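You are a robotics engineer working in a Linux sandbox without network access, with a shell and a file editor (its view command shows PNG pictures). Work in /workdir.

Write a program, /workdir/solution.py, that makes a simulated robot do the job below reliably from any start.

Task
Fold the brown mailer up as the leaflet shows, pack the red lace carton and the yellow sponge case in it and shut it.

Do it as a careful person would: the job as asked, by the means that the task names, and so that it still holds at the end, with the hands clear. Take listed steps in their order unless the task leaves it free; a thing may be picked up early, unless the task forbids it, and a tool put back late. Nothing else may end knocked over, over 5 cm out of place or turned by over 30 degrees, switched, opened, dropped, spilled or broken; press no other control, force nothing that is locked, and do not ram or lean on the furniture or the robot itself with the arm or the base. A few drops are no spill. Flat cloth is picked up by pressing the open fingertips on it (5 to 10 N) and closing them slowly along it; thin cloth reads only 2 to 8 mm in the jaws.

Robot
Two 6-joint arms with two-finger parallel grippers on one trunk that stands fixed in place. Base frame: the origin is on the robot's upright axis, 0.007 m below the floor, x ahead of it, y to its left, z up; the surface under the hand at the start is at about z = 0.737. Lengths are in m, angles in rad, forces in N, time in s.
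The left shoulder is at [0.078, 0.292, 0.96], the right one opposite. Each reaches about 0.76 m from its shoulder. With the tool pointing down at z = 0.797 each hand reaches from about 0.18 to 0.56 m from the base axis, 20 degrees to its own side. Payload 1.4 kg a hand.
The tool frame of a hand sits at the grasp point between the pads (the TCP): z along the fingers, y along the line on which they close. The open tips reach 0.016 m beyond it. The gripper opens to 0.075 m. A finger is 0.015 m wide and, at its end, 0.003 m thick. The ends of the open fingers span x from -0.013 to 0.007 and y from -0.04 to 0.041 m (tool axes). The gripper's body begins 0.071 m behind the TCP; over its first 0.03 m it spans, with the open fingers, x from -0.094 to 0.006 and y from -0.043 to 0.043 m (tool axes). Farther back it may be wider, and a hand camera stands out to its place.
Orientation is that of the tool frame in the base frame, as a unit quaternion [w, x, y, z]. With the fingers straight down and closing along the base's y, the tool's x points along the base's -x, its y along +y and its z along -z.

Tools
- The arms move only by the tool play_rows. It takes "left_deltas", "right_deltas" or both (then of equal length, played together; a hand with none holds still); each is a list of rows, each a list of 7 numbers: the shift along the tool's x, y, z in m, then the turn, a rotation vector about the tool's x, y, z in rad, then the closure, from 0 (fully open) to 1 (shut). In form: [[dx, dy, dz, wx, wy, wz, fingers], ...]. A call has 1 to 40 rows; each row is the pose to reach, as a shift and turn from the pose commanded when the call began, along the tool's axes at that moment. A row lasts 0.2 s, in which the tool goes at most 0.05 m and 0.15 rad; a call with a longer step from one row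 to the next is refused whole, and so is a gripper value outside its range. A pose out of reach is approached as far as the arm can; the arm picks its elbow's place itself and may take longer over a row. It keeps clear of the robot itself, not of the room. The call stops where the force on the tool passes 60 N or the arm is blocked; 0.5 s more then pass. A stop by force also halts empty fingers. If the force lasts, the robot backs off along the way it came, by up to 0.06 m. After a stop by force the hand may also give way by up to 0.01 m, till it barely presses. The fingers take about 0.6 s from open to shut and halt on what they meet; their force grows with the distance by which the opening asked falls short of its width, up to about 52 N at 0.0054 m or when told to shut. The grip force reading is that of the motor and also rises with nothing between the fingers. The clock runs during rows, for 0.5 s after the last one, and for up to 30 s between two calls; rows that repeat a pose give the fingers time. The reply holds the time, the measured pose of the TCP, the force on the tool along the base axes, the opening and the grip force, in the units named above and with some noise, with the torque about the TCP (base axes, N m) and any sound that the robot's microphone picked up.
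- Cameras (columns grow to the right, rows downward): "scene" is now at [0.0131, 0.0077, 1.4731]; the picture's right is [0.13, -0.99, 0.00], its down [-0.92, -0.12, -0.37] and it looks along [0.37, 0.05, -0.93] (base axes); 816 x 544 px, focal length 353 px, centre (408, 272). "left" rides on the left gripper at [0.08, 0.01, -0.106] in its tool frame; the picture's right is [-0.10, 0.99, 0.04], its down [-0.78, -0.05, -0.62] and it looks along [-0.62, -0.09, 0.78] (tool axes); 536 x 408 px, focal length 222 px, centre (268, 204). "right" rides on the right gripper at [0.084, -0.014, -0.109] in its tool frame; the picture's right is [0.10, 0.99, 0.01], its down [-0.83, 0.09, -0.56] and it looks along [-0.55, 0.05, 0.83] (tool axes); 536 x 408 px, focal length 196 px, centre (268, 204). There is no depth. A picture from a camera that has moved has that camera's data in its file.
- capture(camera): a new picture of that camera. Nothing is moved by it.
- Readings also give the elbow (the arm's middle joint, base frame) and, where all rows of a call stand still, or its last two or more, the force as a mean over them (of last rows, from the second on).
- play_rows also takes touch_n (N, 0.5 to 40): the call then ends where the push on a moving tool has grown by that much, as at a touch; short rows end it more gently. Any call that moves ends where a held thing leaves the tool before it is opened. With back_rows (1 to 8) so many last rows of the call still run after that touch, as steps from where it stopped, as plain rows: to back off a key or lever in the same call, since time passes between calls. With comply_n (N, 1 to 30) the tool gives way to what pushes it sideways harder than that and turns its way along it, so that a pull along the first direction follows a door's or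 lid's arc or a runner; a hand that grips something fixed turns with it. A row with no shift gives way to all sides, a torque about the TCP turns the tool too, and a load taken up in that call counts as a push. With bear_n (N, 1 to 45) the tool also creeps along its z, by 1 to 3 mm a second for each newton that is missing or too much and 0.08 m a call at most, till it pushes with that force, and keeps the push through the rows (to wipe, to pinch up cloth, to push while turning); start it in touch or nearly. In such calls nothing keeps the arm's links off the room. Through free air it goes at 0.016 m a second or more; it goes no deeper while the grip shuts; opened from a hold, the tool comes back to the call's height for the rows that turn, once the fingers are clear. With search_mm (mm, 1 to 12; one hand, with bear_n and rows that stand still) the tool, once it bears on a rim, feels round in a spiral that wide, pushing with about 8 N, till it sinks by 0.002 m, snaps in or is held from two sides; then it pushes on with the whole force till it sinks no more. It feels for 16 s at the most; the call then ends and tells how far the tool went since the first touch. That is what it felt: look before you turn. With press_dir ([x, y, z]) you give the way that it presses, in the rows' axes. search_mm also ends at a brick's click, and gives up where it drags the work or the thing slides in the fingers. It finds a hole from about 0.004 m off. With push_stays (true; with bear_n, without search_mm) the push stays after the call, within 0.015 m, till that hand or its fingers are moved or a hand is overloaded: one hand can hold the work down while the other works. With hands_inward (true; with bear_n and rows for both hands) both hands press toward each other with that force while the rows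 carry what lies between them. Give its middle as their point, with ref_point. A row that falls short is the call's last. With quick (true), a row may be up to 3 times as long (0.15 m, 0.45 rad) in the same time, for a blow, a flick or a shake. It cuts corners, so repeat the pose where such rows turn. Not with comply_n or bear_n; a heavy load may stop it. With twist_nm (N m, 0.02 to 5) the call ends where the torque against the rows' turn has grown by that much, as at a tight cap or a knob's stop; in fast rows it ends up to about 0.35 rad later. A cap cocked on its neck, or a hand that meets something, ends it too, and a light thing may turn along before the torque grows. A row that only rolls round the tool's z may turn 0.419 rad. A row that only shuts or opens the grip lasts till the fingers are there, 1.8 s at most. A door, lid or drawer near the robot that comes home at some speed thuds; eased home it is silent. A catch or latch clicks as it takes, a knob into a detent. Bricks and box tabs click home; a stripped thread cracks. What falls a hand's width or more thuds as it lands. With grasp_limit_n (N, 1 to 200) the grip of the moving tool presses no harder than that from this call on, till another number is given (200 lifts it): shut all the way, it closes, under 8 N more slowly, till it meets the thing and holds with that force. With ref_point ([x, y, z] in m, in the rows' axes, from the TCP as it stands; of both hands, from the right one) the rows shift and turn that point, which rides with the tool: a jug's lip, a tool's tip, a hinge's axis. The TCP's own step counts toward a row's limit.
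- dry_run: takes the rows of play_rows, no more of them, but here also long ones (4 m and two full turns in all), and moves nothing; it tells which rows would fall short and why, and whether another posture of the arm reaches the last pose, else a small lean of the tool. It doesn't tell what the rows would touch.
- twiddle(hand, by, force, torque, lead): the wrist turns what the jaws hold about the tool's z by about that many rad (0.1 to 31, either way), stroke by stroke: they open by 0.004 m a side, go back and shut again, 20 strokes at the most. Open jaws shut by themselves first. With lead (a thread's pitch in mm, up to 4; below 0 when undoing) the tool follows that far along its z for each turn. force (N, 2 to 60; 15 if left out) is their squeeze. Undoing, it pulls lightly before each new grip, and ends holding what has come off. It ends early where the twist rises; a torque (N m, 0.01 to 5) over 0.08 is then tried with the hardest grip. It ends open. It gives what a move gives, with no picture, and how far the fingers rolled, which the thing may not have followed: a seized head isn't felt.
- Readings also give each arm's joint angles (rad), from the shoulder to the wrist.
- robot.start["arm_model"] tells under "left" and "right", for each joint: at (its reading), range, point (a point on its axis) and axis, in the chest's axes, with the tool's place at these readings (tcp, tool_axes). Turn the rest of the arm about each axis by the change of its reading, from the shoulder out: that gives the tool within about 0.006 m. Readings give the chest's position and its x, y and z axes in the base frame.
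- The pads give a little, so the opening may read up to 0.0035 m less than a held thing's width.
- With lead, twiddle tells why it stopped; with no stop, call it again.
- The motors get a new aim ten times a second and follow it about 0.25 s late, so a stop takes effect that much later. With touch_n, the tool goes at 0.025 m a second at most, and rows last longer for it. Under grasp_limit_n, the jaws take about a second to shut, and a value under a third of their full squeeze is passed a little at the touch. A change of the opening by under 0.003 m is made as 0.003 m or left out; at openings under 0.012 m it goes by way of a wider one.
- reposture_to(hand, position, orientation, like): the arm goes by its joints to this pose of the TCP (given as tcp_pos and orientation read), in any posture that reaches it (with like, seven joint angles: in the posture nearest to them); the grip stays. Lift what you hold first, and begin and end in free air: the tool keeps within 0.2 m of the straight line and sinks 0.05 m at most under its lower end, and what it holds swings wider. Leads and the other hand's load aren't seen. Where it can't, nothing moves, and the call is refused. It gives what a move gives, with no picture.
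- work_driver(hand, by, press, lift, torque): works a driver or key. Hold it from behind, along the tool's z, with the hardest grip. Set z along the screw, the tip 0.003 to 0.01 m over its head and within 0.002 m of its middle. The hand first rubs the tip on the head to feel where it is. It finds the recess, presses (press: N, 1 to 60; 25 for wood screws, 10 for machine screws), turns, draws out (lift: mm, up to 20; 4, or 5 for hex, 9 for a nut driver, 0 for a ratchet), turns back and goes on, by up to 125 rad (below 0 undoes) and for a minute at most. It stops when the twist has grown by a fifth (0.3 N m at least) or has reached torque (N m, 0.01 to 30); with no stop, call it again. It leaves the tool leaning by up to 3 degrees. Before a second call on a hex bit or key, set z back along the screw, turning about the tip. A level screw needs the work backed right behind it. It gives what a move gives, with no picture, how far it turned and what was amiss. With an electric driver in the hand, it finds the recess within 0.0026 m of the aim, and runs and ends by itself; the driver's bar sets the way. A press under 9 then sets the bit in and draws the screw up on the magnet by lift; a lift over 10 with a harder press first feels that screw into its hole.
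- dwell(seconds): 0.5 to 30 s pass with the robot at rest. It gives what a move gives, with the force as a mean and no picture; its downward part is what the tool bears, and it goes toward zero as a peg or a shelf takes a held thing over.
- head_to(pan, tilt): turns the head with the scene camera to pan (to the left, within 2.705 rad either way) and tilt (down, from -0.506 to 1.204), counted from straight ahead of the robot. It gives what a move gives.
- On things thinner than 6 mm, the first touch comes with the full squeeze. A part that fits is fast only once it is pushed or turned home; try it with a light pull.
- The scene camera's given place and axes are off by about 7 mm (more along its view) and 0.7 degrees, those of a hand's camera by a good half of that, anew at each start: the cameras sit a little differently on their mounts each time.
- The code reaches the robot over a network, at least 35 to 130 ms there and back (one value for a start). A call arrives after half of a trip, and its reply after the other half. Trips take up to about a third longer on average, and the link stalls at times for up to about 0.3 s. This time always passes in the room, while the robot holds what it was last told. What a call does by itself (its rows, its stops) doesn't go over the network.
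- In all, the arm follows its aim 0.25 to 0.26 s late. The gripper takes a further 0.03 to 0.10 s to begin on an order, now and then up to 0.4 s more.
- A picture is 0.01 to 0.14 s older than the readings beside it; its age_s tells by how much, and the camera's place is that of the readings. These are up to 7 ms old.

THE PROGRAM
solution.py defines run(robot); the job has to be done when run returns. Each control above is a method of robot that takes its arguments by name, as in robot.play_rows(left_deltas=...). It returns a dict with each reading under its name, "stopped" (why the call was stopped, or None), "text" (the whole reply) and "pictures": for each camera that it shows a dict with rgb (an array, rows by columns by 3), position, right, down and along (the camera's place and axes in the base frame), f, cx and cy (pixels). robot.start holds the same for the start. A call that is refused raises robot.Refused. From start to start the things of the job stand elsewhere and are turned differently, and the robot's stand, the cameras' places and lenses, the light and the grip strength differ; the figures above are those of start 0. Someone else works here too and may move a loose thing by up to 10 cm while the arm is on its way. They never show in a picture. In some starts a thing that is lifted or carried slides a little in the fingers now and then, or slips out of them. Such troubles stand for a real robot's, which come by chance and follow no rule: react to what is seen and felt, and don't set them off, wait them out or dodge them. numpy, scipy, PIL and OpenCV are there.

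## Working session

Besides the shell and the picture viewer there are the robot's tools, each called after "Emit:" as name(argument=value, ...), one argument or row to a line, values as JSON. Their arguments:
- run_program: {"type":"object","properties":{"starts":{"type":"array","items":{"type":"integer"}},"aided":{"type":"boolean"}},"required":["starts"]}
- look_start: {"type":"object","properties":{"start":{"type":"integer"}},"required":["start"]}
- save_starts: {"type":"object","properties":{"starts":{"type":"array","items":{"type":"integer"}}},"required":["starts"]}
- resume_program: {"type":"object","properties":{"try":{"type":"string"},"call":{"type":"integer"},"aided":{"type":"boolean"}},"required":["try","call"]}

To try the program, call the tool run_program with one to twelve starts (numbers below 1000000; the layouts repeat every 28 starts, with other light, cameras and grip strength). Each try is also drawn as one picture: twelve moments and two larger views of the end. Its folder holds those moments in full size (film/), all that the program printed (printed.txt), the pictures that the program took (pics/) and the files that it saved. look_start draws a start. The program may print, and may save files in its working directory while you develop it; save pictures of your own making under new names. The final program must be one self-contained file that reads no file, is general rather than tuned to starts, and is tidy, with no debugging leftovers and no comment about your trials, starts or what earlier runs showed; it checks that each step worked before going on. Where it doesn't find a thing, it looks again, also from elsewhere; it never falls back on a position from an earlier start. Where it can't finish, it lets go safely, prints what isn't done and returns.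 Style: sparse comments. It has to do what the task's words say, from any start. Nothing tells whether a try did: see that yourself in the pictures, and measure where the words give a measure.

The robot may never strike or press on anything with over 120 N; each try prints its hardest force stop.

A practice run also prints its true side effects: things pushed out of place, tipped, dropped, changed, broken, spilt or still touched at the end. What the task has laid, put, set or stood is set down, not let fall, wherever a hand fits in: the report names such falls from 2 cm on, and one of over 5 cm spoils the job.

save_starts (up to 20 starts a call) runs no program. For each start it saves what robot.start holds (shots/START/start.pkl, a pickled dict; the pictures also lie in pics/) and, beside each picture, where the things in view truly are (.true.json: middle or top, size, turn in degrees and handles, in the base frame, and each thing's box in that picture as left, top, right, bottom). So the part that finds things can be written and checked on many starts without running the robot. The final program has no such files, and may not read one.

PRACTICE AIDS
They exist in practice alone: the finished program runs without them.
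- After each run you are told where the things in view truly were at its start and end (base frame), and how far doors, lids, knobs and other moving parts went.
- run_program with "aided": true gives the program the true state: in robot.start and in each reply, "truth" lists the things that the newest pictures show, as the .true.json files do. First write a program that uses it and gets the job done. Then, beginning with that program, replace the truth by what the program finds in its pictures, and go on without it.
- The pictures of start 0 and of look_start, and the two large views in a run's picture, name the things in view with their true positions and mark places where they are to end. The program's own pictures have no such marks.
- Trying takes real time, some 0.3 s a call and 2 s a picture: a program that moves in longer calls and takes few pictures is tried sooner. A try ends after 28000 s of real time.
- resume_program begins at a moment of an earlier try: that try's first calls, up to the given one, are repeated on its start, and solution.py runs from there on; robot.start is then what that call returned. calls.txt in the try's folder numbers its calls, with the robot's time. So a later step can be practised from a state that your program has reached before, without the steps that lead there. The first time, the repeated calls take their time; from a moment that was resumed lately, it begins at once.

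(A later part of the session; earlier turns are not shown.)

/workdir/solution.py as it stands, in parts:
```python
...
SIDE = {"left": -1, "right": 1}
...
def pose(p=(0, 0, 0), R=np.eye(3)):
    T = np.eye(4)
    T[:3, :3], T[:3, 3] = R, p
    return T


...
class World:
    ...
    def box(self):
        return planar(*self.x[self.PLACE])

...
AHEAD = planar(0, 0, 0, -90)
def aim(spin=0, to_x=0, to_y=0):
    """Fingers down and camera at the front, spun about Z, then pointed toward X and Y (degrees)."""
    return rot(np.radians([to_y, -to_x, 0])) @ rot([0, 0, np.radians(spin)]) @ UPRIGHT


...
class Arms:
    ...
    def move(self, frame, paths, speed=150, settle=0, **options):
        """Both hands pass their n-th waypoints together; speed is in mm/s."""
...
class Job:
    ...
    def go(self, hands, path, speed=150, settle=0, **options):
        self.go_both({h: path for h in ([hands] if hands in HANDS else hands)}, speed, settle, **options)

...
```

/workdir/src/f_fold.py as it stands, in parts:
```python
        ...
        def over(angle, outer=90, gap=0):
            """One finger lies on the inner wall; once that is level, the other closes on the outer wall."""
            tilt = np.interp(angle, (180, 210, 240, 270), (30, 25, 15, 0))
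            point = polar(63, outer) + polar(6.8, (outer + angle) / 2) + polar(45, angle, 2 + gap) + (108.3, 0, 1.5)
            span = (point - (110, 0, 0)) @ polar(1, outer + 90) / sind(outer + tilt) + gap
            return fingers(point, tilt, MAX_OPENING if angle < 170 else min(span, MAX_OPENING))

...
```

```bash
cd /workdir; sed -n 1060,1480p solution.py
```

```text
        outer, bend = min(folds[hand + " outer"], 90), folds[hand + " top"] + folds[hand + " inner"]
        if outer + bend < 30:
            self.gather_ears(hand)
            p, R, _ = rising(15, 28)
            self.go(holder, [holding(TILT)], 50)
            self.go(hand, [(p + (0, 0, 70), R, 0), (p, R, 0), rising(15)], 120)
            path, reached = [rising(a) for a in (25, 40, 55, 70)], 90
        else:
            p, R, opening = over(outer + bend, outer, 13)
            self.go(hand, [(p + (0, 0, 50), R, opening), (p, R, opening)], 120, grasp_limit_n=200)
            reached, share = max(outer + bend, 175), np.interp(bend, (30, 90), (0.6, 0.3))
            path = [over(outer + bend + a, min(outer + share * a, 90)) for a in np.linspace(0, reached - outer - bend, 7)]
        self.go(holder, [holding(np.eye(4)), (*holding(np.eye(4)), (0, 0, -12))], 50)
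        self.go(hand, path, 60)
        self.go(hand, [over(a) for a in (90, 110, 135, 160, 180, 195, 210, 225) if a >= reached] + [over(240)], 40)
        if not self.click_tabs(hand):
            raise Failed(f"the {hand} side's tabs did not click")
        self.arms.heard = ""
        for name in ("front ear", "back ear", "outer", "top", "inner"):
            self.world.expect(f"{hand} {name}", 90, 1)
        for name in ("front", "back"):
            self.world.expect(name, 89, 2)

    def gather_ears(self, hand):
        """Ears that stand out would jam the rising wall."""
        p, R = np.array([94, -1, 28]), aim(0, 0, 20)
        above = p + (0, -15, 65), R, MAX_OPENING
        self.go(hand, [above, (p, R, MAX_OPENING), (p, R, 6)], 120, 2)
        self.go(hand, [(p, R, 60), above], 120)

    def see_side(self, hand):
        names = [f"{hand} {name}" for name in ("outer", "top", "inner")]
        guesses = [dict(zip(names, (outer, bend, bend))) for bend in (0, 15, 30, 45, 60, 80) for outer in range(0, 91, 15)]
        self.survey(guesses[0], guesses[1:])

    def squeeze_side(self, hand):
        """Brings the inner wall up to the ears; the roll of the jaws lifts its tabs over the floor."""
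        R = aim(0, 0, 30)
        for low in (20, 15, 12, 12):
            self.go(hand, [((97, 10, low), lean(-3) @ R, 26), ((104, 10, low + 3), R, 12)], 10)
            self.go(hand, [((105, 10, low + 3), R, 0)], settle=2)
            if self.arms.width(hand) < 12:
                return self.arms.width(hand) > 5.5
        return False

    def click_tabs(self, hand):
        """The palm bears on the ridge while the jaws lightly keep the tabs over their slots."""
        def bearing(opening, push):
            return (105, 29, 26), aim(0, 0, 51), opening, (0, 0, -push), PALM

        def bear(opening, push, **options):
            try:
                self.go(hand, [bearing(opening, push)], 30, 3, **options)
            except Failed:
                return STOPPING_FORCE
            return self.arms.force(hand)[2]

        if not self.squeeze_side(hand):
            return False
        self.go(hand, [((105, 10, 25), aim(0, 0, 30), 13), ((105, 29, 32), aim(0, 0, 51), 13)], 40)
        push = 20
        for newtons in (29, 33, 37, 38, 38, 38):
            for _ in range(4):
                self.go(hand, [bearing(17, 0)], 30, 1)
                self.go(hand, [bearing(0, 0)], 30, 3, grasp_limit_n=12)
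                if self.arms.reply[hand + "_gripper_force"] < 20:
                    break
            for opening in (0, 0, 0, 12.5):
                push += np.clip(0.6 * (newtons - bear(opening, push)), -10, 8)
            if "click" in self.arms.heard:
                break
        for _ in range(2):
            push += np.clip(36 - bear(16, push, grasp_limit_n=200), -10, 12)
        self.go(hand, [((105, 29, 32), aim(0, 0, 51), 22), ((105, 8, 25), aim(0, 0, 30), 22)], 40)
        return "click" in self.arms.heard

    def first_side(self):
        holder = self.holder = self.holder or self.near
        if self.failures:
            self.measure("back", self.world.folds["back"], top=90)
        self.see_side(OTHER[holder])
        wall = self.measure("back", self.world.folds["back"], top=60)
        holding = self.raise_back(holder, wall, 88, np.interp(wall, (52, 88), (3, 45)))
        top = 88 + np.clip(87 - self.measure("back", 85), -8, 8)
        self.go(holder, [holding(top)], 50)
        try:
            self.roll_side(OTHER[holder], lambda tilt: holding(top, tilt))
        except Failed:
            # A back wall that springs down by itself throws the mailer over.
            if "click" not in self.arms.heard:
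                self.let_go(OTHER[holder])
                self.leave(OTHER[holder])
                self.go(holder, [holding(a) for a in np.linspace(top, wall, 5)], 70)
            raise
        self.go(holder, [holding(top), holding(top), holding(top, opening=40)], 50)
        self.leave(*HANDS)

    def second_side(self):
        hand, holder = self.holder, OTHER[self.holder]
        self.see_side(hand)
        p, R = (105, 8, 25), aim(0, 0, 30)
        self.go(holder, [((105, -5, 100), R, 36), (p, R, 36), (p, R, 0)], 120, 2)
        self.check_grip(holder, "side wall")
        self.roll_side(hand, lambda tilt: (apply(tilt, p), tilt[:3, :3] @ R, 0))
        self.go(holder, [(p, R, 0), (p, R, 0), (p, R, 24)], 50)
        self.leave(*HANDS)

    def find_item(self, item):
        table = pose((400, 0, self.world.box[2, 3]))
        for self.world.upturned in (False, True):
            for spot in ((320, 205, 960), (470, 330, 930), (250, 330, 950)):
                self.arms.move(AHEAD, {h: [(np.multiply(spot, (s, 1, 1)), aim(0, 0, 15), 0)] for h, s in SIDE.items()}, 220)
                for camera in ("scene", *HANDS):
                    place = self.world.find_item(self.view(camera), item, table, 560)
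                    if place is not None:
                        return place
        raise Failed(f"the {item} is nowhere in view")

    def is_packed(self, item, place):
        corners = [(x * ITEMS[item][0] / 2, y * ITEMS[item][1] / 2, 0) for x in (-1, 1) for y in (-1, 1)]
        return (abs(apply(inv(self.world.box) @ place, corners) - (0, 10, 0))[:, :2] < (88, 72)).all()

    def carry(self, hand, stations, speed=150, settle=0, **options):
        path = [(T[:3, 3] + (0, 0, up), T[:3, :3], opening) for T, up, opening in stations]
        self.arms.move(np.eye(4), {hand: path}, speed, settle, **options)

    def pick(self, hand, item, place, misses):
        """Lifts the item and gives the fingers' slant. They close no more than needed, since a carton is soft."""
        self.carry(hand, [(pose(place[:3, 3], self.arms.target(hand)[:3, :3]), 160, MAX_OPENING)], 200)
        for _ in range(3):
            self.carry(hand, [(best_grasp(hand, place, self.world.box)[1], 80, MAX_OPENING)], 200, 2)
            seen = self.world.find_item(self.view(hand), item, place, 130)
            if seen is None and not misses:
                return None
            was, place = place, place if seen is None else seen
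            if np.linalg.norm(between(was, place)[:3]) < 25:
                break
        slant, grasp = best_grasp(hand, place, self.world.box)
        width = ITEMS[item][0 if self.world.item_width > 36 else 2]
        self.carry(hand, [(grasp, 40, MAX_OPENING), (grasp, 22, MAX_OPENING)], 100)
        self.carry(hand, [(grasp, 0, MAX_OPENING)], 15, touch_n=12 + 8 * self.failures)
        for opening in width - SQUEEZE[item] - np.r_[0:3:0.4, 4, 5.5, 7]:
            self.carry(hand, [(grasp, 0, width + 10)], settle=1)
            self.carry(hand, [(grasp, 0, opening)], settle=1)
            if self.arms.reply[hand + "_gripper_force"] > 1.8:
                self.carry(hand, [(grasp, 15, opening)], 100)
                return slant
        self.carry(hand, [(grasp, 0, MAX_OPENING), (grasp, 40, MAX_OPENING)], 100)
        return None

    def set_down(self, hand, item, path, R):
        """Carries the item along the path, as long as it stays in the fingers, and lets go."""
        width = self.arms.opening[hand]
        for p in path:
            self.arms.slipped = False
            self.go(hand, [(p, R, width)], 120 if p[2] > 15 else 40)
            if self.arms.slipped and p[2] > 18:
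                if self.world.find_item(self.view(hand), item, pose(self.arms.tip(hand)[:3, 3] - (0, 0, 8)), 20) is None:
                    break
        self.go(hand, [(p, R, width + 14)], settle=2)
        self.go(hand, [((p[0], p[1] - 15, 100), R, width + 14)], 100)

    def pack(self, item):
        place, misses = np.eye(4), 0
        for _ in range(7):
            was, place = place, self.find_item(item)
            misses = min(misses + 1, 3) if np.linalg.norm(between(was, place)[:3]) < 20 else 0
            self.survey()
            if self.is_packed(item, place):
                return
            hand = "right" if (inv(self.world.box) @ place)[0, 3] > 0 else "left"
            slant = self.pick(hand, item, place, misses)
            x, y, _ = self.tip(hand)[:3, 3]
            if slant == PACKING_SLANT:
                back = 66 - ITEMS[item][1] / 2
                over = [(x, y, 85)] if x < 200 else [(190, -10, 25), (160, -10, 85)]
                down = [(40, 0, 85), (40, 5, 55), (40, 5, 18), (40, back, 15), (40, back, 9)]
                self.set_down(hand, item, over + down, aim(0, 0, slant))
            elif slant is not None:
                self.set_down(hand, item, [(250, 0, 25), (250, 0, 7)], aim(0, 0, slant))
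            self.leave(*HANDS)
        raise Failed(f"the {item} could not be put in")

    def pinch(self, hand, p, R, opening=36, approach=60):
        p = np.array(p, float)
        self.go(hand, [(p - approach * R[:, 2], R, opening), (p, R, opening)], 120)
        self.go(hand, [(p, R, 0)], settle=2)
        self.check_grip(hand, "card")

    def release(self, hand, opening=36, retreat=60):
        T = self.tip(hand)
        p, R = T[:3, 3], T[:3, :3]
        self.go(hand, [(p, R, self.arms.opening[hand]), (p, R, opening), (p, R, opening), (p - retreat * R[:, 2], R, opening)], 100)

    def crease_wing(self, hand, top):
        def finger(angle, radius=45, push=4, gap=1.5):
            R = rot([0, 0, -np.radians(min(angle, 90))]) @ aim(90, -40)
            R = lean(np.interp(angle, (30, 90, 145), (0, 15, 20))) @ R
            normal = np.array([sind(angle), cosd(angle), 0])
            point = (97, 68, 150) + radius * np.array([cosd(angle), -sind(angle), 0]) + gap * normal
            return touching(point, normal, R), R, 0, -push * normal

        self.go(hand, [finger(0, 110, 0, 22), finger(0, 45, 0, 22)])
        self.go(hand, [finger(a) for a in np.linspace(10, 90, 6)], 50)
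        self.go(hand, [finger(a) for a in np.linspace(100, top, 5)], 50, 25)
        self.go(hand, [finger(a, push=0) for a in (120, 95, 70)] + [finger(60, 90, 0, 30)], 80)

    def fold_wing(self, hand):
        wing = hand + " wing"
        self.survey()
        for top in (156, 166, 174):
            self.go(HANDS, [HIGH])
            self.pinch(OTHER[hand], (64, 69, 180), aim(90, -52), approach=75)
            self.crease_wing(hand, top)
            self.release(OTHER[hand], retreat=75)
            self.go(HANDS, [((200, -30, 170), aim(90, -45), 0)])
            if self.measure(wing, 88) > 83:
                return
        raise Failed(f"the {wing} springs back too far")

    def handier(self, p, R, *_):
        """The hand that reaches a waypoint with more to spare."""
        return max(HANDS, key=lambda h: joint_margin(joints_for(h, self.world.box @ sided(h, pose(p, R)) @ inv(TIP))))

    def see_tuck(self, *angles):
        self.world.expect("back", BACK, 0.3)
        guesses = [{"tuck": tuck, "lid": self.world.folds["lid"] + off} for tuck in angles for off in (0, -5, 5)]
        folds = self.survey(guesses[0], guesses[1:])
        return folds["lid"], folds["tuck"]

    def bend_tuck(self):
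        def holding(lid, tuck):
            T = panel_pose("tuck", {"back": BACK, "lid": lid, "tuck": tuck})
            T = T @ pose((60, 288, 1.5), rot([-np.pi / 2, 0, 0]) @ aim(90, -42))
            return T[:3, 3], T[:3, :3], 0

        hand, (lid, tuck) = self.handier(*holding(-29, 105)), self.see_tuck(0, 15, 30, 52)
        if tuck > 30:
            return
        self.go(hand, [((170, 0, 230), aim(90, -45), 36), ((130, 50, 230), aim(90, -45), 36)])
        self.pinch(OTHER[hand], *FRONT_RIM)
        self.pinch(hand, *holding(lid, tuck)[:2], approach=50)
        self.go(hand, [holding(-0.28 * a, a) for a in np.linspace(tuck + 15, 105, 7)], 60, 5)
        self.check_grip(hand, "tuck")
        self.go(hand, [holding(-10, 75), holding(10, 55)], 60)
        self.release(hand, retreat=50)
        self.release(OTHER[hand], retreat=90)
        self.go_both({hand: [((170, -20, 240), aim(90, -45), 36), SIDE_VIEW], OTHER[hand]: [SIDE_VIEW]})
        if self.see_tuck(52, 0)[1] < 20:
            raise Failed("the tuck took no set")

    def see_lid(self, hand, lid, tuck):
        """The angles of the lowered lid and its tuck, as a hand's camera sees them from the side."""
        self.go(hand, [SIDE_VIEW])
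        self.world.loosen(10, 2)
        others = [{"lid": a, "tuck": t} for a in range(90, 9, -10) for t in (95, 78, 62, 45)]
        folds = self.survey({"lid": lid, "tuck": tuck}, others, hand)
        return folds["lid"], folds["tuck"]

    def steady(self, hand):
        """Holds the box down by a side wall."""
        rim = (105, -15, 65), aim(0, -40, 10), 0
        self.go(hand, [shifted(rim, (50, 0, 55)), shifted(rim, (0, 0, 20))])
        self.go(hand, [rim, (*rim, (0, 0, -17))], 40)
        return [shifted(rim, (10, 0, 45)), SIDE_VIEW]

    def raise_lid(self, lid, tuck):
        """Lifts a lid that is half shut by the edge of its tuck."""
        def under(angle, gap=0):
            R = rot([np.radians(np.interp(angle, (0, 45), (25, 42))), 0, 0]) @ aim(90, -35)
            edge = apply(panel_pose("tuck", {"back": BACK, "lid": angle, "tuck": tuck}), (-25, 316, 0))
            return edge + 18 * R[:, 2] + (5 + gap) * R[:, 1], R, 0

        hand = self.handier(*under(lid))
        away = self.steady(OTHER[hand])
        self.go(hand, [shifted(under(lid, 14), (0, -12, 60)), shifted(under(lid, 14), (0, -12, 15)), under(lid, 12)])
        self.go(hand, [under(a) for a in np.linspace(lid, -25, 9)], 60, 15)
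        self.go(hand, [under(20, 10), shifted(under(25, 10), (190, 0, 20))], 100)
        self.go_both({hand: [SIDE_VIEW], OTHER[hand]: away})

    def held_up(self, hand):
        return (self.tip(hand) - self.target(hand))[2, 3]

    def tuck_in(self, lid, tuck):
        """Squeezes the tuck toward the lid, takes it down behind the front wall and lets it spring against that."""
        def closing(angle, push=0):
            R = rot([np.radians(np.interp(angle, (78, 87), (6, -6))), 0, 0]) @ aim(90, -32)
            point = apply(panel_pose("lid", {"back": BACK, "lid": angle}), (-60, 212, 0))
            return (point + MAX_OPENING / 2 * R[:, 1] - 4 * R[:, 0], R, MAX_OPENING,
                    (0, 0, -push), (0, -SIDE[hand] * MAX_OPENING / 2, 0))

        above = shifted(astride(lid, tuck, MAX_OPENING, ahead=8), (0, 0, 45))
        hand = self.handier(*astride(10, 117))
        away = self.steady(OTHER[hand])
        self.go(hand, [shifted(above, (230, -30, 0)), shifted(above, (90, 0, 0))])
        self.world.expect("tuck", tuck, 1)
        lid = self.survey({"lid": lid}, camera=hand)["lid"]
        start, low = astride(lid, tuck, 20, 26), max(lid, 10)
        self.go(hand, [shifted(start, (0, 0, 35)), shifted(start, (0, 0, 8))], 80)
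        forward = [(max(lid, 14), tuck + 8, 14), (max(lid + 8, 24), max(tuck + 14, 72), 12)]
        back = [(max(lid + 3, 19), 88, 8), (low, 100, 5), (low, 110), (low, 117)]
        self.go(hand, [start] + [astride(*stage) for stage in forward], 20)
        if self.held_up(hand) > 10:
            raise Failed("a finger is caught on the tuck's crease")
        self.tuck = max(tuck, 62)
        self.go(hand, [(*astride(*stage), (0, 2.5, -2)) for stage in back], 15)
        if np.linalg.norm(self.tip(hand)[1:3, 3] - astride(*back[-1])[0][1:]) > 16:
            raise Failed("the finger slid off the tuck")
        self.go(hand, [(*astride(a, 118, radius=39), (0, 2, -3)) for a in np.linspace(low + 10, 77, 7)], 50)
        if self.arms.force(hand)[2] > 20:
            raise Failed("the lid is caught on a wall")
        self.go(hand, [closing(78, 4), closing(81, 6), closing(86, 9), closing(90, 9)], 25)
        self.robot.dwell(seconds=20)
        self.go_both({hand: [shifted(closing(90), (0, 0, 40)), SIDE_VIEW], OTHER[hand]: away}, 80)

    def find_lid(self):
        self.go(HANDS, [SIDE_VIEW])
        self.world.expect("back", BACK, 0.3)
        self.world.expect("tuck", self.tuck, 1)
        lid = self.measure("lid", min(self.world.folds["lid"], 60), top=60)
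        if lid > 22:
            lid, tuck = self.see_lid(self.near, lid, self.tuck)
            self.tuck = np.clip(tuck, 42, 72)
        return lid, self.tuck

    def looks_shut(self, hand):
        lids = [{"lid": a} for a in (90, 81, 75, 65)]
        return self.see_lid(hand, 88, 92)[0] > 74 and self.world.likeliest(self.view(hand), lids) is lids[0]

    def shut_lid(self):
        hand, R = self.near, aim(90, -35)
        lid, tuck = self.find_lid()
        if 28 < lid < 68:
            self.raise_lid(lid, tuck)
            self.world.expect("lid", 10, 6)
            lid, tuck = self.find_lid()
        if lid < 68:
            self.tuck_in(lid, tuck)
            self.survey({"lid": 88, "tuck": 92})
            if self.see_lid(hand, 84, 95)[0] < 72:
                raise Failed("the tuck came out again")
        self.go(hand, [((15, -45, 115), R, 0)])
        self.go(hand, [((15, -45, 66), R, 0), ((15, -45, 64), R, 0, (0, 0, -10))], 40, 20 + 100 * self.failures)
        height = self.tip(hand)[2, 3]
        self.go(hand, [((15, -45, 115), R, 0), SIDE_VIEW], 100)
        self.survey({"lid": 90, "tuck": 90})
        if height > 69 or not self.looks_shut(hand):
            raise Failed("the lid does not stay shut")

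    def succeeds(self, action, *arguments):
        try:
            action(*arguments)
            return True
        except (Failed, self.robot.Refused) as trouble:
            self.trouble = trouble
            return False

    def let_go(self, hand):
        width, T = self.arms.width(hand), self.tip(hand)
        retreat = np.clip(130 - T[0, 3], 30, 150) if T[0, 2] < -0.5 else 30
        self.release(hand, min(width + 45, MAX_OPENING) if width > 0.9 else 0, retreat)

    def look_around(self):
        self.park(*HANDS)
        self.survey(reach=240)
        self.leave(*HANDS)

    def back_off(self):
        """Lets go and takes both hands clear."""
        for _ in range(3):
            self.succeeds(self.go_both, {h: [(T[:3, 3], T[:3, :3], self.arms.opening[h])]
                                         for h in HANDS for T in [self.tip(h)]})
            hands = sorted(HANDS, key=self.arms.width, reverse=True)
            if all([self.succeeds(action, hand) for action in (self.let_go, self.leave) for hand in hands]):
                break
        if self.lost:
            self.succeeds(self.look_around)

    def attempt(self, step, *arguments):
        """Tries a step a few times; gives what went wrong, if it never worked."""
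        for self.failures in range(4):
            if self.succeeds(step, *arguments):
                return None
            trouble = self.trouble
            self.back_off()
        return trouble

    def steps(self):
        return [("find the mailer", self.find_blank),
                ("calibrate the hands", self.calibrate),
                ("fold one back ear", lambda: self.fold_back_ear(self.lead)),
                ("square the blank up", self.square_up),
                ("fold the other back ear", lambda: self.fold_back_ear(OTHER[self.lead])),
                ("raise the back wall", self.start_walls),
                ("raise the front wall", self.fold_front),
                ("turn the front ears in", self.turn_front_ears),
                ("lock one side wall", self.first_side),
                ("lock the other side wall", self.second_side),
                *[(f"pack the {item}", self.pack, item) for item in ITEMS],
                *[(f"fold the {h} wing", self.fold_wing, h) for h in HANDS],
                ("bend the tuck", self.bend_tuck),
                ("shut the lid", self.shut_lid)]


def run(robot):
    job = Job(robot)
    steps = job.steps()
    for done, (name, *step) in enumerate(steps):
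        trouble = job.attempt(*step)
        if trouble:
            print(f"Could not {name}: {trouble}.")
            print("Not done:", "; ".join(left for left, *_ in steps[done:]))
            break
    if "crack" in job.arms.heard:
        print("Something cracked in the fingers; it may be spoilt.")
    job.succeeds(job.park, *HANDS)
```

```bash
cd /workdir; python3 - <<'E'
import re
p='src/g_pack.py'; s=open(p).read()
old='''        table = pose((400, 0, self.world.box[2, 3]))
        for self.world.upturned in (False, True):
            for spot in ((320, 205, 960), (470, 330, 930), (250, 330, 950)):
                self.arms.move(AHEAD, {h: [(np.multiply(spot, (s, 1, 1)), aim(0, 0, 15), 0)] for h, s in SIDE.items()}, 220)
'''
new='''        """Looks from several places, in the end also for the case's grey underside."""
        table = pose((400, 0, self.world.box[2, 3]))
        for self.world.upturned in (False, True):
            for x, y, z in ((320, 205, 960), (470, 330, 930), (250, 330, 950)):
                self.arms.move(AHEAD, {h: [((s * x, y, z), aim(0, 0, 15), 0)] for h, s in SIDE.items()}, 220)
'''
assert old in s
open(p,'w').write(s.replace(old,new))
E
dev/final.sh; awk 'length>122 {print FILENAME": "FNR": "length}' solution.py; grep -n "print\|open(\|DEV\|truth" solution.py; python3 -m pyflakes solution.py 2>&1 | head
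```

```text
 1476  8697 71061 solution.py
solution.py: 1092: 123
solution.py: 1253: 132
1471:            print(f"Could not {name}: {trouble}.")
1472:            print("Not done:", "; ".join(left for left, *_ in steps[done:]))
1475:        print("Something cracked in the fingers; it may be spoilt.")
python3.13: No module named pyflakes
```

```bash
cd /workdir; python3 - <<'E'
p='src/h_close.py'; s=open(p).read()
old='''        self.go(hand, [(p, R, self.arms.opening[hand]), (p, R, opening), (p, R, opening), (p - retreat * R[:, 2], R, opening)], 100)
'''
new='''        self.go(hand, [(p, R, self.arms.opening[hand]), (p, R, opening), (p, R, opening),
                       (p - retreat * R[:, 2], R, opening)], 100)
'''
assert old in s
open(p,'w').write(s.replace(old,new))
p='src/f_fold.py'; s=open(p).read()
old='''            path = [over(outer + bend + a, min(outer + share * a, 90)) for a in np.linspace(0, reached - outer - bend, 7)]
'''
new='''            path = [over(outer + bend + a, min(outer + share * a, 90))
                    for a in np.linspace(0, reached - outer - bend, 7)]
'''
assert old in s
open(p,'w').write(s.replace(old,new))
E
dev/final.sh; cp solution.py /tmp/solution_160.py; rm -rf /tmp/src_160; cp -r src /tmp/src_160
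```

```text
 1478  8697 71104 solution.py
```

Emit:
run_program(
  starts=[343,344,345,346,347,348,349,350,351,352,359,370],
)

```text
start 343: the program ran to its end; ended at 647 s after 286 calls; force stops 0; side effects: none; picture: runs/160_start343/film.png
truly, at the start (base frame, m): brown mailer middle [0.429, -0.084, 0.738], turned -71.0 degrees; red lace carton middle [0.473, 0.277, 0.745], turned 106.0 degrees; brown mailer inside top [0.432, -0.083, 0.739], turned -71.0 degrees; yellow sponge case middle [0.464, -0.451, 0.745], turned 84.0 degrees; brown mailer right front ear middle [0.38, -0.243, 0.738], turned to -0.0 degrees (shut 90.0, open 0.0); brown mailer front wall middle [0.336, -0.116, 0.738], turned to 0.0 degrees (shut 90.0, open 0.0); brown mailer right outer wall middle [0.473, -0.217, 0.738], turned to 0.0 degrees (shut 90.0, open 0.0); brown mailer right wall top middle [0.484, -0.25, 0.738], turned to 0.0 degrees (shut 90.0, open 0.0); brown mailer right inner wall middle [0.495, -0.283, 0.738], turned to 0.0 degrees (shut 90.0, open 0.0); brown mailer left front ear middle [0.294, 0.013, 0.738], turned to -0.0 degrees (shut 90.0, open 0.0); brown mailer right back ear middle [0.563, -0.182, 0.738], turned to 0.0 degrees (shut 90.0, open 0.0); brown mailer back wall middle [0.522, -0.053, 0.738], turned to -0.0 degrees (shut 90.0, open 0.0); brown mailer left outer wall middle [0.384, 0.048, 0.738], turned to 0.0 degrees (shut 90.0, open 0.0); brown mailer left wall top middle [0.373, 0.081, 0.738], turned to 0.0 degrees (shut 90.0, open 0.0); brown mailer left back ear middle [0.477, 0.074, 0.738], turned to 0.0 degrees (shut 90.0, open 0.0); brown mailer left inner wall middle [0.362, 0.114, 0.738], turned to 0.0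 degrees (shut 90.0, open 0.0)
truly, at the end (base frame, m): red lace carton middle [0.435, -0.006, 0.748], turned 179.0 degrees; brown mailer right wall top middle [0.422, -0.15, 0.801], turned to 90.8 degrees (shut 90.0, open 0.0); brown mailer right outer wall middle [0.422, -0.153, 0.77], turned to 89.6 degrees (shut 90.0, open 0.0); brown mailer right inner wall middle [0.423, -0.146, 0.77], turned to 88.5 degrees (shut 90.0, open 0.0); brown mailer right lid wing middle [0.422, -0.142, 0.775], turned to 89.1 degrees (shut 90.0, open 0.0); brown mailer left wall top middle [0.427, 0.061, 0.801], turned to 90.5 degrees (shut 90.0, open 0.0); brown mailer left outer wall middle [0.427, 0.064, 0.77], turned to 89.6 degrees (shut 90.0, open 0.0); brown mailer front wall middle [0.358, -0.043, 0.769], turned to 89.3 degrees (shut 90.0, open 0.0); brown mailer tuck flap middle [0.361, -0.043, 0.768], turned to 88.5 degrees (shut 90.0, open 0.0); brown mailer lid middle [0.425, -0.044, 0.798], turned to 91.1 degrees (shut 90.0, open 0.0); brown mailer left inner wall middle [0.427, 0.057, 0.77], turned to 88.8 degrees (shut 90.0, open 0.0); brown mailer left lid wing middle [0.426, 0.053, 0.775], turned to 89.1 degrees (shut 90.0, open 0.0); brown mailer back wall middle [0.491, -0.046, 0.769], turned to 90.9 degrees (shut 90.0, open 0.0)
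truly, parts that move: brown mailer right front ear turns from 90 (shut) to 0 (open) degrees: -0 at the start, -27.9 to 149.8 on the way, 89.6 at the end; brown mailer front wall turns from 90 (shut) to 0 (open) degrees: 0 at the start, 0 to 147 on the way, 89.3 at the end; brown mailer right outer wall turns from 90 (shut) to 0 (open) degrees: 0 at the start, 0 to 90.3 on the way, 89.6 at the end; brown mailer right wall top turns from 90 (shut) to 0 (open) degrees: 0 at the start, 0 to 99.2 on the way, 90.8 at the end; brown mailer right inner wall turns from 90 (shut) to 0 (open) degrees: 0 at the start, 0 to 110.7 on the way, 88.5 at the end; brown mailer left front ear turns from 90 (shut) to 0 (open) degrees: -0 at the start, -27.9 to 147.5 on the way, 89.6 at the end; brown mailer right back ear turns from 90 (shut) to 0 (open) degrees: 0 at the start, 0 to 148.6 on the way, 89.6 at the end; brown mailer back wall turns from 90 (shut) to 0 (open) degrees: -0 at the start, -0.1 to 91.2 on the way, 90.9 at the end

start 344: the program ran to its end; ended at 667 s after 298 calls; force stops 0; side effects: none; picture: runs/160_start344/film.png
truly, at the start (base frame, m): brown mailer middle [0.315, -0.047, 0.725], turned -94.0 degrees; red lace carton middle [0.389, 0.291, 0.733], turned -83.0 degrees; brown mailer inside top [0.319, -0.047, 0.727], turned -94.0 degrees; yellow sponge case middle [0.299, -0.406, 0.733], turned 11.0 degrees; brown mailer left outer wall middle [0.326, 0.093, 0.725], turned to 0.0 degrees (shut 90.0, open 0.0); brown mailer left wall top middle [0.329, 0.128, 0.725], turned to 0.0 degrees (shut 90.0, open 0.0); brown mailer left inner wall middle [0.331, 0.162, 0.725], turned to 0.0 degrees (shut 90.0, open 0.0);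 brown mailer left front ear middle [0.229, 0.095, 0.725], turned to -0.0 degrees (shut 90.0, open 0.0); brown mailer left back ear middle [0.422, 0.081, 0.725], turned to 0.0 degrees (shut 90.0, open 0.0); brown mailer right outer wall middle [0.305, -0.186, 0.725], turned to 0.0 degrees (shut 90.0, open 0.0); brown mailer front wall middle [0.218, -0.039, 0.725], turned to 0.0 degrees (shut 90.0, open 0.0); brown mailer right wall top middle [0.302, -0.221, 0.725], turned to 0.0 degrees (shut 90.0, open 0.0); brown mailer back wall middle [0.413, -0.054, 0.725], turned to -0.0 degrees (shut 90.0, open 0.0); brown mailer right front ear middle [0.209, -0.174, 0.725], turned to -0.0 degrees (shut 90.0, open 0.0); brown mailer right inner wall middle [0.3, -0.255, 0.725], turned to 0.0 degrees (shut 90.0, open 0.0); brown mailer right back ear middle [0.402, -0.188, 0.725], turned to 0.0 degrees (shut 90.0, open 0.0)
truly, at the end (base frame, m): red lace carton middle [0.405, 0.016, 0.736], turned -1.0 degrees; yellow sponge case middle [0.41, -0.063, 0.736], turned -2.0 degrees; brown mailer right wall top middle [0.391, -0.129, 0.788], turned to 91.9 degrees (shut 90.0, open 0.0); brown mailer right outer wall middle [0.391, -0.132, 0.757], turned to 89.6 degrees (shut 90.0, open 0.0); brown mailer right inner wall middle [0.392, -0.125, 0.757], turned to 87.5 degrees (shut 90.0, open 0.0); brown mailer right lid wing middle [0.391, -0.121, 0.763], turned to 89.1 degrees (shut 90.0, open 0.0); brown mailer left wall top middle [0.397, 0.081, 0.789], turned to 89.8 degrees (shut 90.0, open 0.0); brown mailer left outer wall middle [0.397, 0.085, 0.757], turned to 89.6 degrees (shut 90.0, open 0.0); brown mailer left inner wall middle [0.397, 0.077, 0.758], turned to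 89.6 degrees (shut 90.0, open 0.0); brown mailer left lid wing middle [0.396, 0.073, 0.763], turned to 89.1 degrees (shut 90.0, open 0.0); red t-shirt middle [0.642, -0.443, 0.756], its own corners (two of the hem, then the upper outer ends) [[0.563, -0.441, 0.725], [0.635, -0.439, 0.725], [0.682, -0.546, 0.725], [0.595, -0.362, 0.725]], the middle of its top edge [0.723, -0.474, 0.729], 20% lying open; brown mailer lid middle [0.395, -0.024, 0.786], turned to 90.9 degrees (shut 90.0, open 0.0); brown mailer front wall middle [0.327, -0.022, 0.757], turned to 89.2 degrees (shut 90.0, open 0.0); lace stud middle [0.647, 0.226, 0.741], turned -95.0 degrees; brown mailer back wall middle [0.46, -0.026, 0.757], turned to 91.1 degrees (shut 90.0, open 0.0)
truly, parts that move: brown mailer left outer wall turns from 90 (shut) to 0 (open) degrees: 0 at the start, -0.1 to 90.4 on the way, 89.6 at the end; brown mailer left wall top turns from 90 (shut) to 0 (open) degrees: 0 at the start, 0 to 99.2 on the way, 89.8 at the end; brown mailer left inner wall turns from 90 (shut) to 0 (open) degrees: 0 at the start, 0 to 110.2 on the way, 89.6 at the end; brown mailer left front ear turns from 90 (shut) to 0 (open) degrees: -0 at the start, -26.6 to 148.7 on the way, 89.6 at the end; brown mailer left back ear turns from 90 (shut) to 0 (open) degrees: 0 at the start, 0 to 149.1 on the way, 90 at the end; brown mailer right outer wall turns from 90 (shut) to 0 (open) degrees: 0 at the start, 0 to 90.4 on the way, 89.6 at the end; brown mailer front wall turns from 90 (shut) to 0 (open) degrees: 0 at the start, 0 to 145.9 on the way, 89.2 at the end; brown mailer right wall top turns from 90 (shut) to 0 (open) degrees: 0 at the start, 0 to 99.1 on the way, 91.9 at the end

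start 345: the program ran to its end; ended at 674 s after 302 calls; force stops 0; side effects: lace carton broken; picture: runs/160_start345/film.png
truly, at the start (base frame, m): brown mailer middle [0.374, -0.028, 0.739], turned -86.0 degrees; red lace carton middle [0.346, 0.283, 0.747], turned -129.0 degrees; brown mailer inside top [0.378, -0.028, 0.741], turned -86.0 degrees; yellow sponge case middle [0.363, -0.463, 0.747], turned 161.0 degrees; brown mailer left front ear middle [0.268, 0.1, 0.739], turned to -0.0 degrees (shut 90.0, open 0.0); brown mailer right front ear middle [0.287, -0.169, 0.739], turned to -0.0 degrees (shut 90.0, open 0.0); brown mailer left outer wall middle [0.364, 0.112, 0.739], turned to 0.0 degrees (shut 90.0, open 0.0); brown mailer left wall top middle [0.362, 0.147, 0.739], turned to 0.0 degrees (shut 90.0, open 0.0); brown mailer front wall middle [0.276, -0.035, 0.739], turned to 0.0 degrees (shut 90.0, open 0.0); brown mailer left inner wall middle [0.359, 0.181, 0.739], turned to 0.0 degrees (shut 90.0, open 0.0); brown mailer right outer wall middle [0.384, -0.168, 0.739], turned to 0.0 degrees (shut 90.0, open 0.0); brown mailer right wall top middle [0.386, -0.202, 0.739], turned to 0.0 degrees (shut 90.0, open 0.0); brown mailer right inner wall middle [0.389, -0.237, 0.739], turned to 0.0 degrees (shut 90.0, open 0.0); brown mailer left back ear middle [0.461, 0.113, 0.739], turned to 0.0 degrees (shut 90.0, open 0.0); brown mailer right back ear middle [0.48, -0.156, 0.739], turned to 0.0 degrees (shut 90.0, open 0.0); brown mailer back wall middle [0.472, -0.021, 0.739], turned to -0.0 degrees (shut 90.0, open 0.0)
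truly, at the end (base frame, m): red lace carton middle [0.413, -0.004, 0.75], turned 174.0 degrees; brown mailer right wall top middle [0.391, -0.147, 0.802], turned to 92.0 degrees (shut 90.0, open 0.0); brown mailer right outer wall middle [0.39, -0.151, 0.771], turned to 89.6 degrees (shut 90.0, open 0.0); brown mailer right inner wall middle [0.391, -0.144, 0.771], turned to 87.4 degrees (shut 90.0, open 0.0); brown mailer right lid wing middle [0.391, -0.139, 0.776], turned to 89.1 degrees (shut 90.0, open 0.0); lace stud middle [0.609, 0.384, 0.755], turned -88.0 degrees; lace stud middle [0.61, 0.342, 0.755], turned -88.0 degrees; lace stud middle [0.611, 0.3, 0.755], turned -88.0 degrees; brown mailer left wall top middle [0.41, 0.062, 0.802], turned to 93.1 degrees (shut 90.0, open 0.0); orange elastic lace middle [0.64, 0.384, 0.755]; lace stud middle [0.612, 0.258, 0.755], turned -88.0 degrees; brown mailer left outer wall middle [0.411, 0.066, 0.771], turned to 89.6 degrees (shut 90.0, open 0.0); orange elastic lace middle [0.641, 0.342, 0.755]; brown mailer left inner wall middle [0.41, 0.058, 0.771], turned to 86.3 degrees (shut 90.0, open 0.0); brown mailer lid middle [0.401, -0.043, 0.8], turned to 90.9 degrees (shut 90.0, open 0.0); orange elastic lace middle [0.642, 0.3, 0.755]
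truly, parts that move: brown mailer left front ear turns from 90 (shut) to 0 (open) degrees: -0 at the start, -16.8 to 148.2 on the way, 89.6 at the end; brown mailer right front ear turns from 90 (shut) to 0 (open) degrees: -0 at the start, -16.8 to 148.1 on the way, 89.6 at the end; brown mailer left outer wall turns from 90 (shut) to 0 (open) degrees: 0 at the start, 0 to 90.4 on the way, 89.6 at the end; brown mailer left wall top turns from 90 (shut) to 0 (open) degrees: 0 at the start, 0 to 99.2 on the way, 93.1 at the end; brown mailer front wall turns from 90 (shut) to 0 (open) degrees: 0 at the start, 0 to 142.3 on the way, 89.2 at the end; brown mailer left inner wall turns from 90 (shut) to 0 (open) degrees: 0 at the start, 0 to 110.8 on the way, 86.3 at the end; brown mailer right outer wall turns from 90 (shut) to 0 (open) degrees: 0 at the start, 0 to 90.4 on the way, 89.6 at the end; brown mailer right wall top turns from 90 (shut) to 0 (open) degrees: 0 at the start, 0 to 99.3 on the way, 92 at the end
Something cracked in the fingers; it may be spoilt.

start 346: the program ran to its end; ended at 639 s after 277 calls; force stops 0; side effects: none; picture: runs/160_start346/film.png
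truly, at the start (base frame, m): brown mailer middle [0.38, -0.124, 0.722], turned -82.0 degrees; red lace carton middle [0.434, 0.281, 0.729], turned 109.0 degrees; brown mailer inside top [0.384, -0.123, 0.723], turned -82.0 degrees; yellow sponge case middle [0.32, -0.49, 0.729], turned -118.0 degrees; brown mailer right front ear middle [0.302, -0.271, 0.722], turned to -0.0 degrees (shut 90.0, open 0.0); brown mailer right outer wall middle [0.399, -0.263, 0.722], turned to 0.0 degrees (shut 90.0, open 0.0); brown mailer front wall middle [0.283, -0.137, 0.722], turned to 0.0 degrees (shut 90.0, open 0.0); brown mailer right wall top middle [0.404, -0.297, 0.722], turned to 0.0 degrees (shut 90.0, open 0.0); brown mailer right inner wall middle [0.408, -0.331, 0.722], turned to 0.0 degrees (shut 90.0, open 0.0); brown mailer right back ear middle [0.494, -0.245, 0.722], turned to 0.0 degrees (shut 90.0, open 0.0); brown mailer back wall middle [0.477, -0.111, 0.722], turned to -0.0 degrees (shut 90.0, open 0.0); brown mailer left front ear middle [0.266, -0.003, 0.722], turned to -0.0 degrees (shut 90.0, open 0.0); brown mailer left outer wall middle [0.361, 0.015, 0.722], turned to 0.0 degrees (shut 90.0, open 0.0); brown mailer right lid wing middle [0.591, -0.217, 0.722], turned to 0.0 degrees (shut 90.0, open 0.0); brown mailer left wall top middle [0.357, 0.049, 0.722], turned to 0.0 degrees (shut 90.0, open 0.0); brown mailer lid middle [0.573, -0.098, 0.722], turned to 0.0 degrees (shut 90.0, open 0.0)
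truly, at the end (base frame, m): brown mailer middle [0.409, -0.047, 0.722], turned -94.0 degrees; red lace carton middle [0.421, -0.007, 0.732], turned 176.0 degrees; brown mailer inside top [0.413, -0.047, 0.723], turned -94.0 degrees; brown mailer right wall top middle [0.401, -0.152, 0.785], turned to 91.2 degrees (shut 90.0, open 0.0); brown mailer right outer wall middle [0.401, -0.155, 0.754], turned to 89.6 degrees (shut 90.0, open 0.0); brown mailer right inner wall middle [0.402, -0.148, 0.754], turned to 88.2 degrees (shut 90.0, open 0.0); brown mailer right lid wing middle [0.402, -0.144, 0.759], turned to 89.1 degrees (shut 90.0, open 0.0); brown mailer left wall top middle [0.416, 0.058, 0.785], turned to 90.4 degrees (shut 90.0, open 0.0); brown mailer left outer wall middle [0.416, 0.061, 0.754], turned to 89.6 degrees (shut 90.0, open 0.0); brown mailer left inner wall middle [0.415, 0.054, 0.754], turned to 88.9 degrees (shut 90.0, open 0.0); brown mailer left lid wing middle [0.415, 0.05, 0.759], turned to 89.1 degrees (shut 90.0, open 0.0); brown mailer lid middle [0.409, -0.047, 0.783], turned to 90.9 degrees (shut 90.0, open 0.0); brown mailer front wall middle [0.342, -0.043, 0.753], turned to 89.2 degrees (shut 90.0, open 0.0); brown mailer tuck flap middle [0.345, -0.043, 0.752], turned to 88.7 degrees (shut 90.0, open 0.0); brown mailer back wall middle [0.474, -0.052, 0.754], turned to 91.2 degrees (shut 90.0, open 0.0)
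truly, parts that move: brown mailer right front ear turns from 90 (shut) to 0 (open) degrees: -0 at the start, -35.6 to 149.1 on the way, 89.6 at the end; brown mailer right outer wall turns from 90 (shut) to 0 (open) degrees: 0 at the start, 0 to 90.4 on the way, 89.6 at the end; brown mailer front wall turns from 90 (shut) to 0 (open) degrees: 0 at the start, 0 to 148.7 on the way, 89.2 at the end; brown mailer right wall top turns from 90 (shut) to 0 (open) degrees: 0 at the start, -0.1 to 99.1 on the way, 91.2 at the end; brown mailer right inner wall turns from 90 (shut) to 0 (open) degrees: 0 at the start, -0.1 to 112.2 on the way, 88.2 at the end; brown mailer right back ear turns from 90 (shut) to 0 (open) degrees: 0 at the start, 0 to 145.7 on the way, 89.6 at the end; brown mailer back wall turns from 90 (shut) to 0 (open) degrees: -0 at the start, -0.4 to 91.2 on the way, 91.2 at the end; brown mailer left front ear turns from 90 (shut) to 0 (open) degrees: -0 at the start, -35.6 to 147.1 on the way, 89.6 at the end

start 347: the program ran to its end; ended at 642 s after 279 calls; force stops 0; side effects: none; picture: runs/160_start347/film.png
truly, at the start (base frame, m): brown mailer middle [0.399, -0.06, 0.73], turned -83.0 degrees; red lace carton middle [0.331, 0.341, 0.738], turned -103.0 degrees; brown mailer inside top [0.403, -0.06, 0.732], turned -83.0 degrees; yellow sponge case middle [0.519, -0.398, 0.738], turned 25.0 degrees; brown mailer right front ear middle [0.319, -0.205, 0.73], turned to -0.0 degrees (shut 90.0, open 0.0); brown mailer right outer wall middle [0.416, -0.199, 0.73], turned to 0.0 degrees (shut 90.0, open 0.0); brown mailer right wall top middle [0.42, -0.234, 0.73], turned to 0.0 degrees (shut 90.0, open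 0.0); brown mailer right inner wall middle [0.424, -0.268, 0.73], turned to 0.0 degrees (shut 90.0, open 0.0); brown mailer front wall middle [0.302, -0.072, 0.73], turned to 0.0 degrees (shut 90.0, open 0.0); brown mailer right back ear middle [0.511, -0.183, 0.73], turned to 0.0 degrees (shut 90.0, open 0.0); brown mailer back wall middle [0.497, -0.049, 0.73], turned to -0.0 degrees (shut 90.0, open 0.0); brown mailer left front ear middle [0.287, 0.063, 0.73], turned to -0.0 degrees (shut 90.0, open 0.0); brown mailer right lid wing middle [0.608, -0.157, 0.73], turned to 0.0 degrees (shut 90.0, open 0.0); brown mailer left outer wall middle [0.383, 0.079, 0.73], turned to 0.0 degrees (shut 90.0, open 0.0); brown mailer lid middle [0.593, -0.037, 0.73], turned to 0.0 degrees (shut 90.0, open 0.0); lace stud middle [0.641, 0.443, 0.745], turned -84.0 degrees
truly, at the end (base frame, m): red lace carton middle [0.405, 0.035, 0.741], turned -178.0 degrees; brown mailer right wall top middle [0.4, -0.11, 0.793], turned to 90.7 degrees (shut 90.0, open 0.0); brown mailer left wall top middle [0.394, 0.1, 0.793], turned to 91.2 degrees (shut 90.0, open 0.0); brown mailer right outer wall middle [0.401, -0.114, 0.762], turned to 89.6 degrees (shut 90.0, open 0.0); brown mailer left outer wall middle [0.394, 0.103, 0.762], turned to 89.6 degrees (shut 90.0, open 0.0); brown mailer right inner wall middle [0.4, -0.107, 0.762], turned to 88.6 degrees (shut 90.0, open 0.0); brown mailer right lid wing middle [0.4, -0.103, 0.767], turned to 89.1 degrees (shut 90.0, open 0.0); brown mailer left inner wall middle [0.394, 0.096, 0.762], turned to 88.1 degrees (shut 90.0, open 0.0); lace stud middle [0.641, 0.443, 0.745], turned -84.0 degrees; lace stud middle [0.645, 0.401,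 0.745], turned -84.0 degrees; lace stud middle [0.649, 0.36, 0.745], turned -84.0 degrees; orange elastic lace middle [0.671, 0.446, 0.745]; orange elastic lace middle [0.676, 0.405, 0.745]; orange elastic lace middle [0.68, 0.363, 0.745]; brown mailer lid middle [0.398, -0.005, 0.791], turned to 90.9 degrees (shut 90.0, open 0.0); lace holder middle [0.68, 0.363, 0.736], turned -84.0 degrees
truly, parts that move: brown mailer right front ear turns from 90 (shut) to 0 (open) degrees: -0 at the start, -37.8 to 148.5 on the way, 89.6 at the end; brown mailer right outer wall turns from 90 (shut) to 0 (open) degrees: 0 at the start, 0 to 90.4 on the way, 89.6 at the end; brown mailer right wall top turns from 90 (shut) to 0 (open) degrees: 0 at the start, 0 to 99.1 on the way, 90.7 at the end; brown mailer right inner wall turns from 90 (shut) to 0 (open) degrees: 0 at the start, 0 to 112.6 on the way, 88.6 at the end; brown mailer front wall turns from 90 (shut) to 0 (open) degrees: 0 at the start, 0 to 149.2 on the way, 89.2 at the end; brown mailer right back ear turns from 90 (shut) to 0 (open) degrees: 0 at the start, 0 to 147.7 on the way, 89.6 at the end; brown mailer back wall turns from 90 (shut) to 0 (open) degrees: -0 at the start, -0.2 to 91.2 on the way, 91.1 at the end; brown mailer left front ear turns from 90 (shut) to 0 (open) degrees: -0 at the start, -37.8 to 147.8 on the way, 89.6 at the end

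start 348: the program ran to its end; ended at 653 s after 293 calls; force stops 0; side effects: none; picture: runs/160_start348/film.png
truly, at the start (base frame, m): brown mailer middle [0.397, 0.002, 0.733], turned -72.0 degrees; red lace carton middle [0.347, 0.332, 0.74], turned -83.0 degrees; brown mailer inside top [0.401, 0.003, 0.734], turned -72.0 degrees; yellow sponge case middle [0.35, -0.339, 0.74], turned -41.0 degrees; brown mailer left wall top middle [0.342, 0.168, 0.733], turned to 0.0 degrees (shut 90.0, open 0.0); brown mailer left outer wall middle [0.353, 0.135, 0.733], turned to 0.0 degrees (shut 90.0, open 0.0); brown mailer left front ear middle [0.263, 0.099, 0.733], turned to -0.0 degrees (shut 90.0, open 0.0); brown mailer left inner wall middle [0.331, 0.2, 0.733], turned to 0.0 degrees (shut 90.0, open 0.0); brown mailer front wall middle [0.304, -0.029, 0.733], turned to 0.0 degrees (shut 90.0, open 0.0); brown mailer right front ear middle [0.348, -0.157, 0.733], turned to -0.0 degrees (shut 90.0, open 0.0); brown mailer left back ear middle [0.446, 0.16, 0.733], turned to 0.0 degrees (shut 90.0, open 0.0); brown mailer right outer wall middle [0.441, -0.131, 0.733], turned to 0.0 degrees (shut 90.0, open 0.0); brown mailer right wall top middle [0.452, -0.164, 0.733], turned to 0.0 degrees (shut 90.0, open 0.0); brown mailer back wall middle [0.49, 0.033, 0.733], turned to -0.0 degrees (shut 90.0, open 0.0); brown mailer right inner wall middle [0.463, -0.197, 0.733], turned to 0.0 degrees (shut 90.0, open 0.0); brown mailer left lid wing middle [0.545, 0.178, 0.733], turned to 0.0 degrees (shut 90.0, open 0.0)
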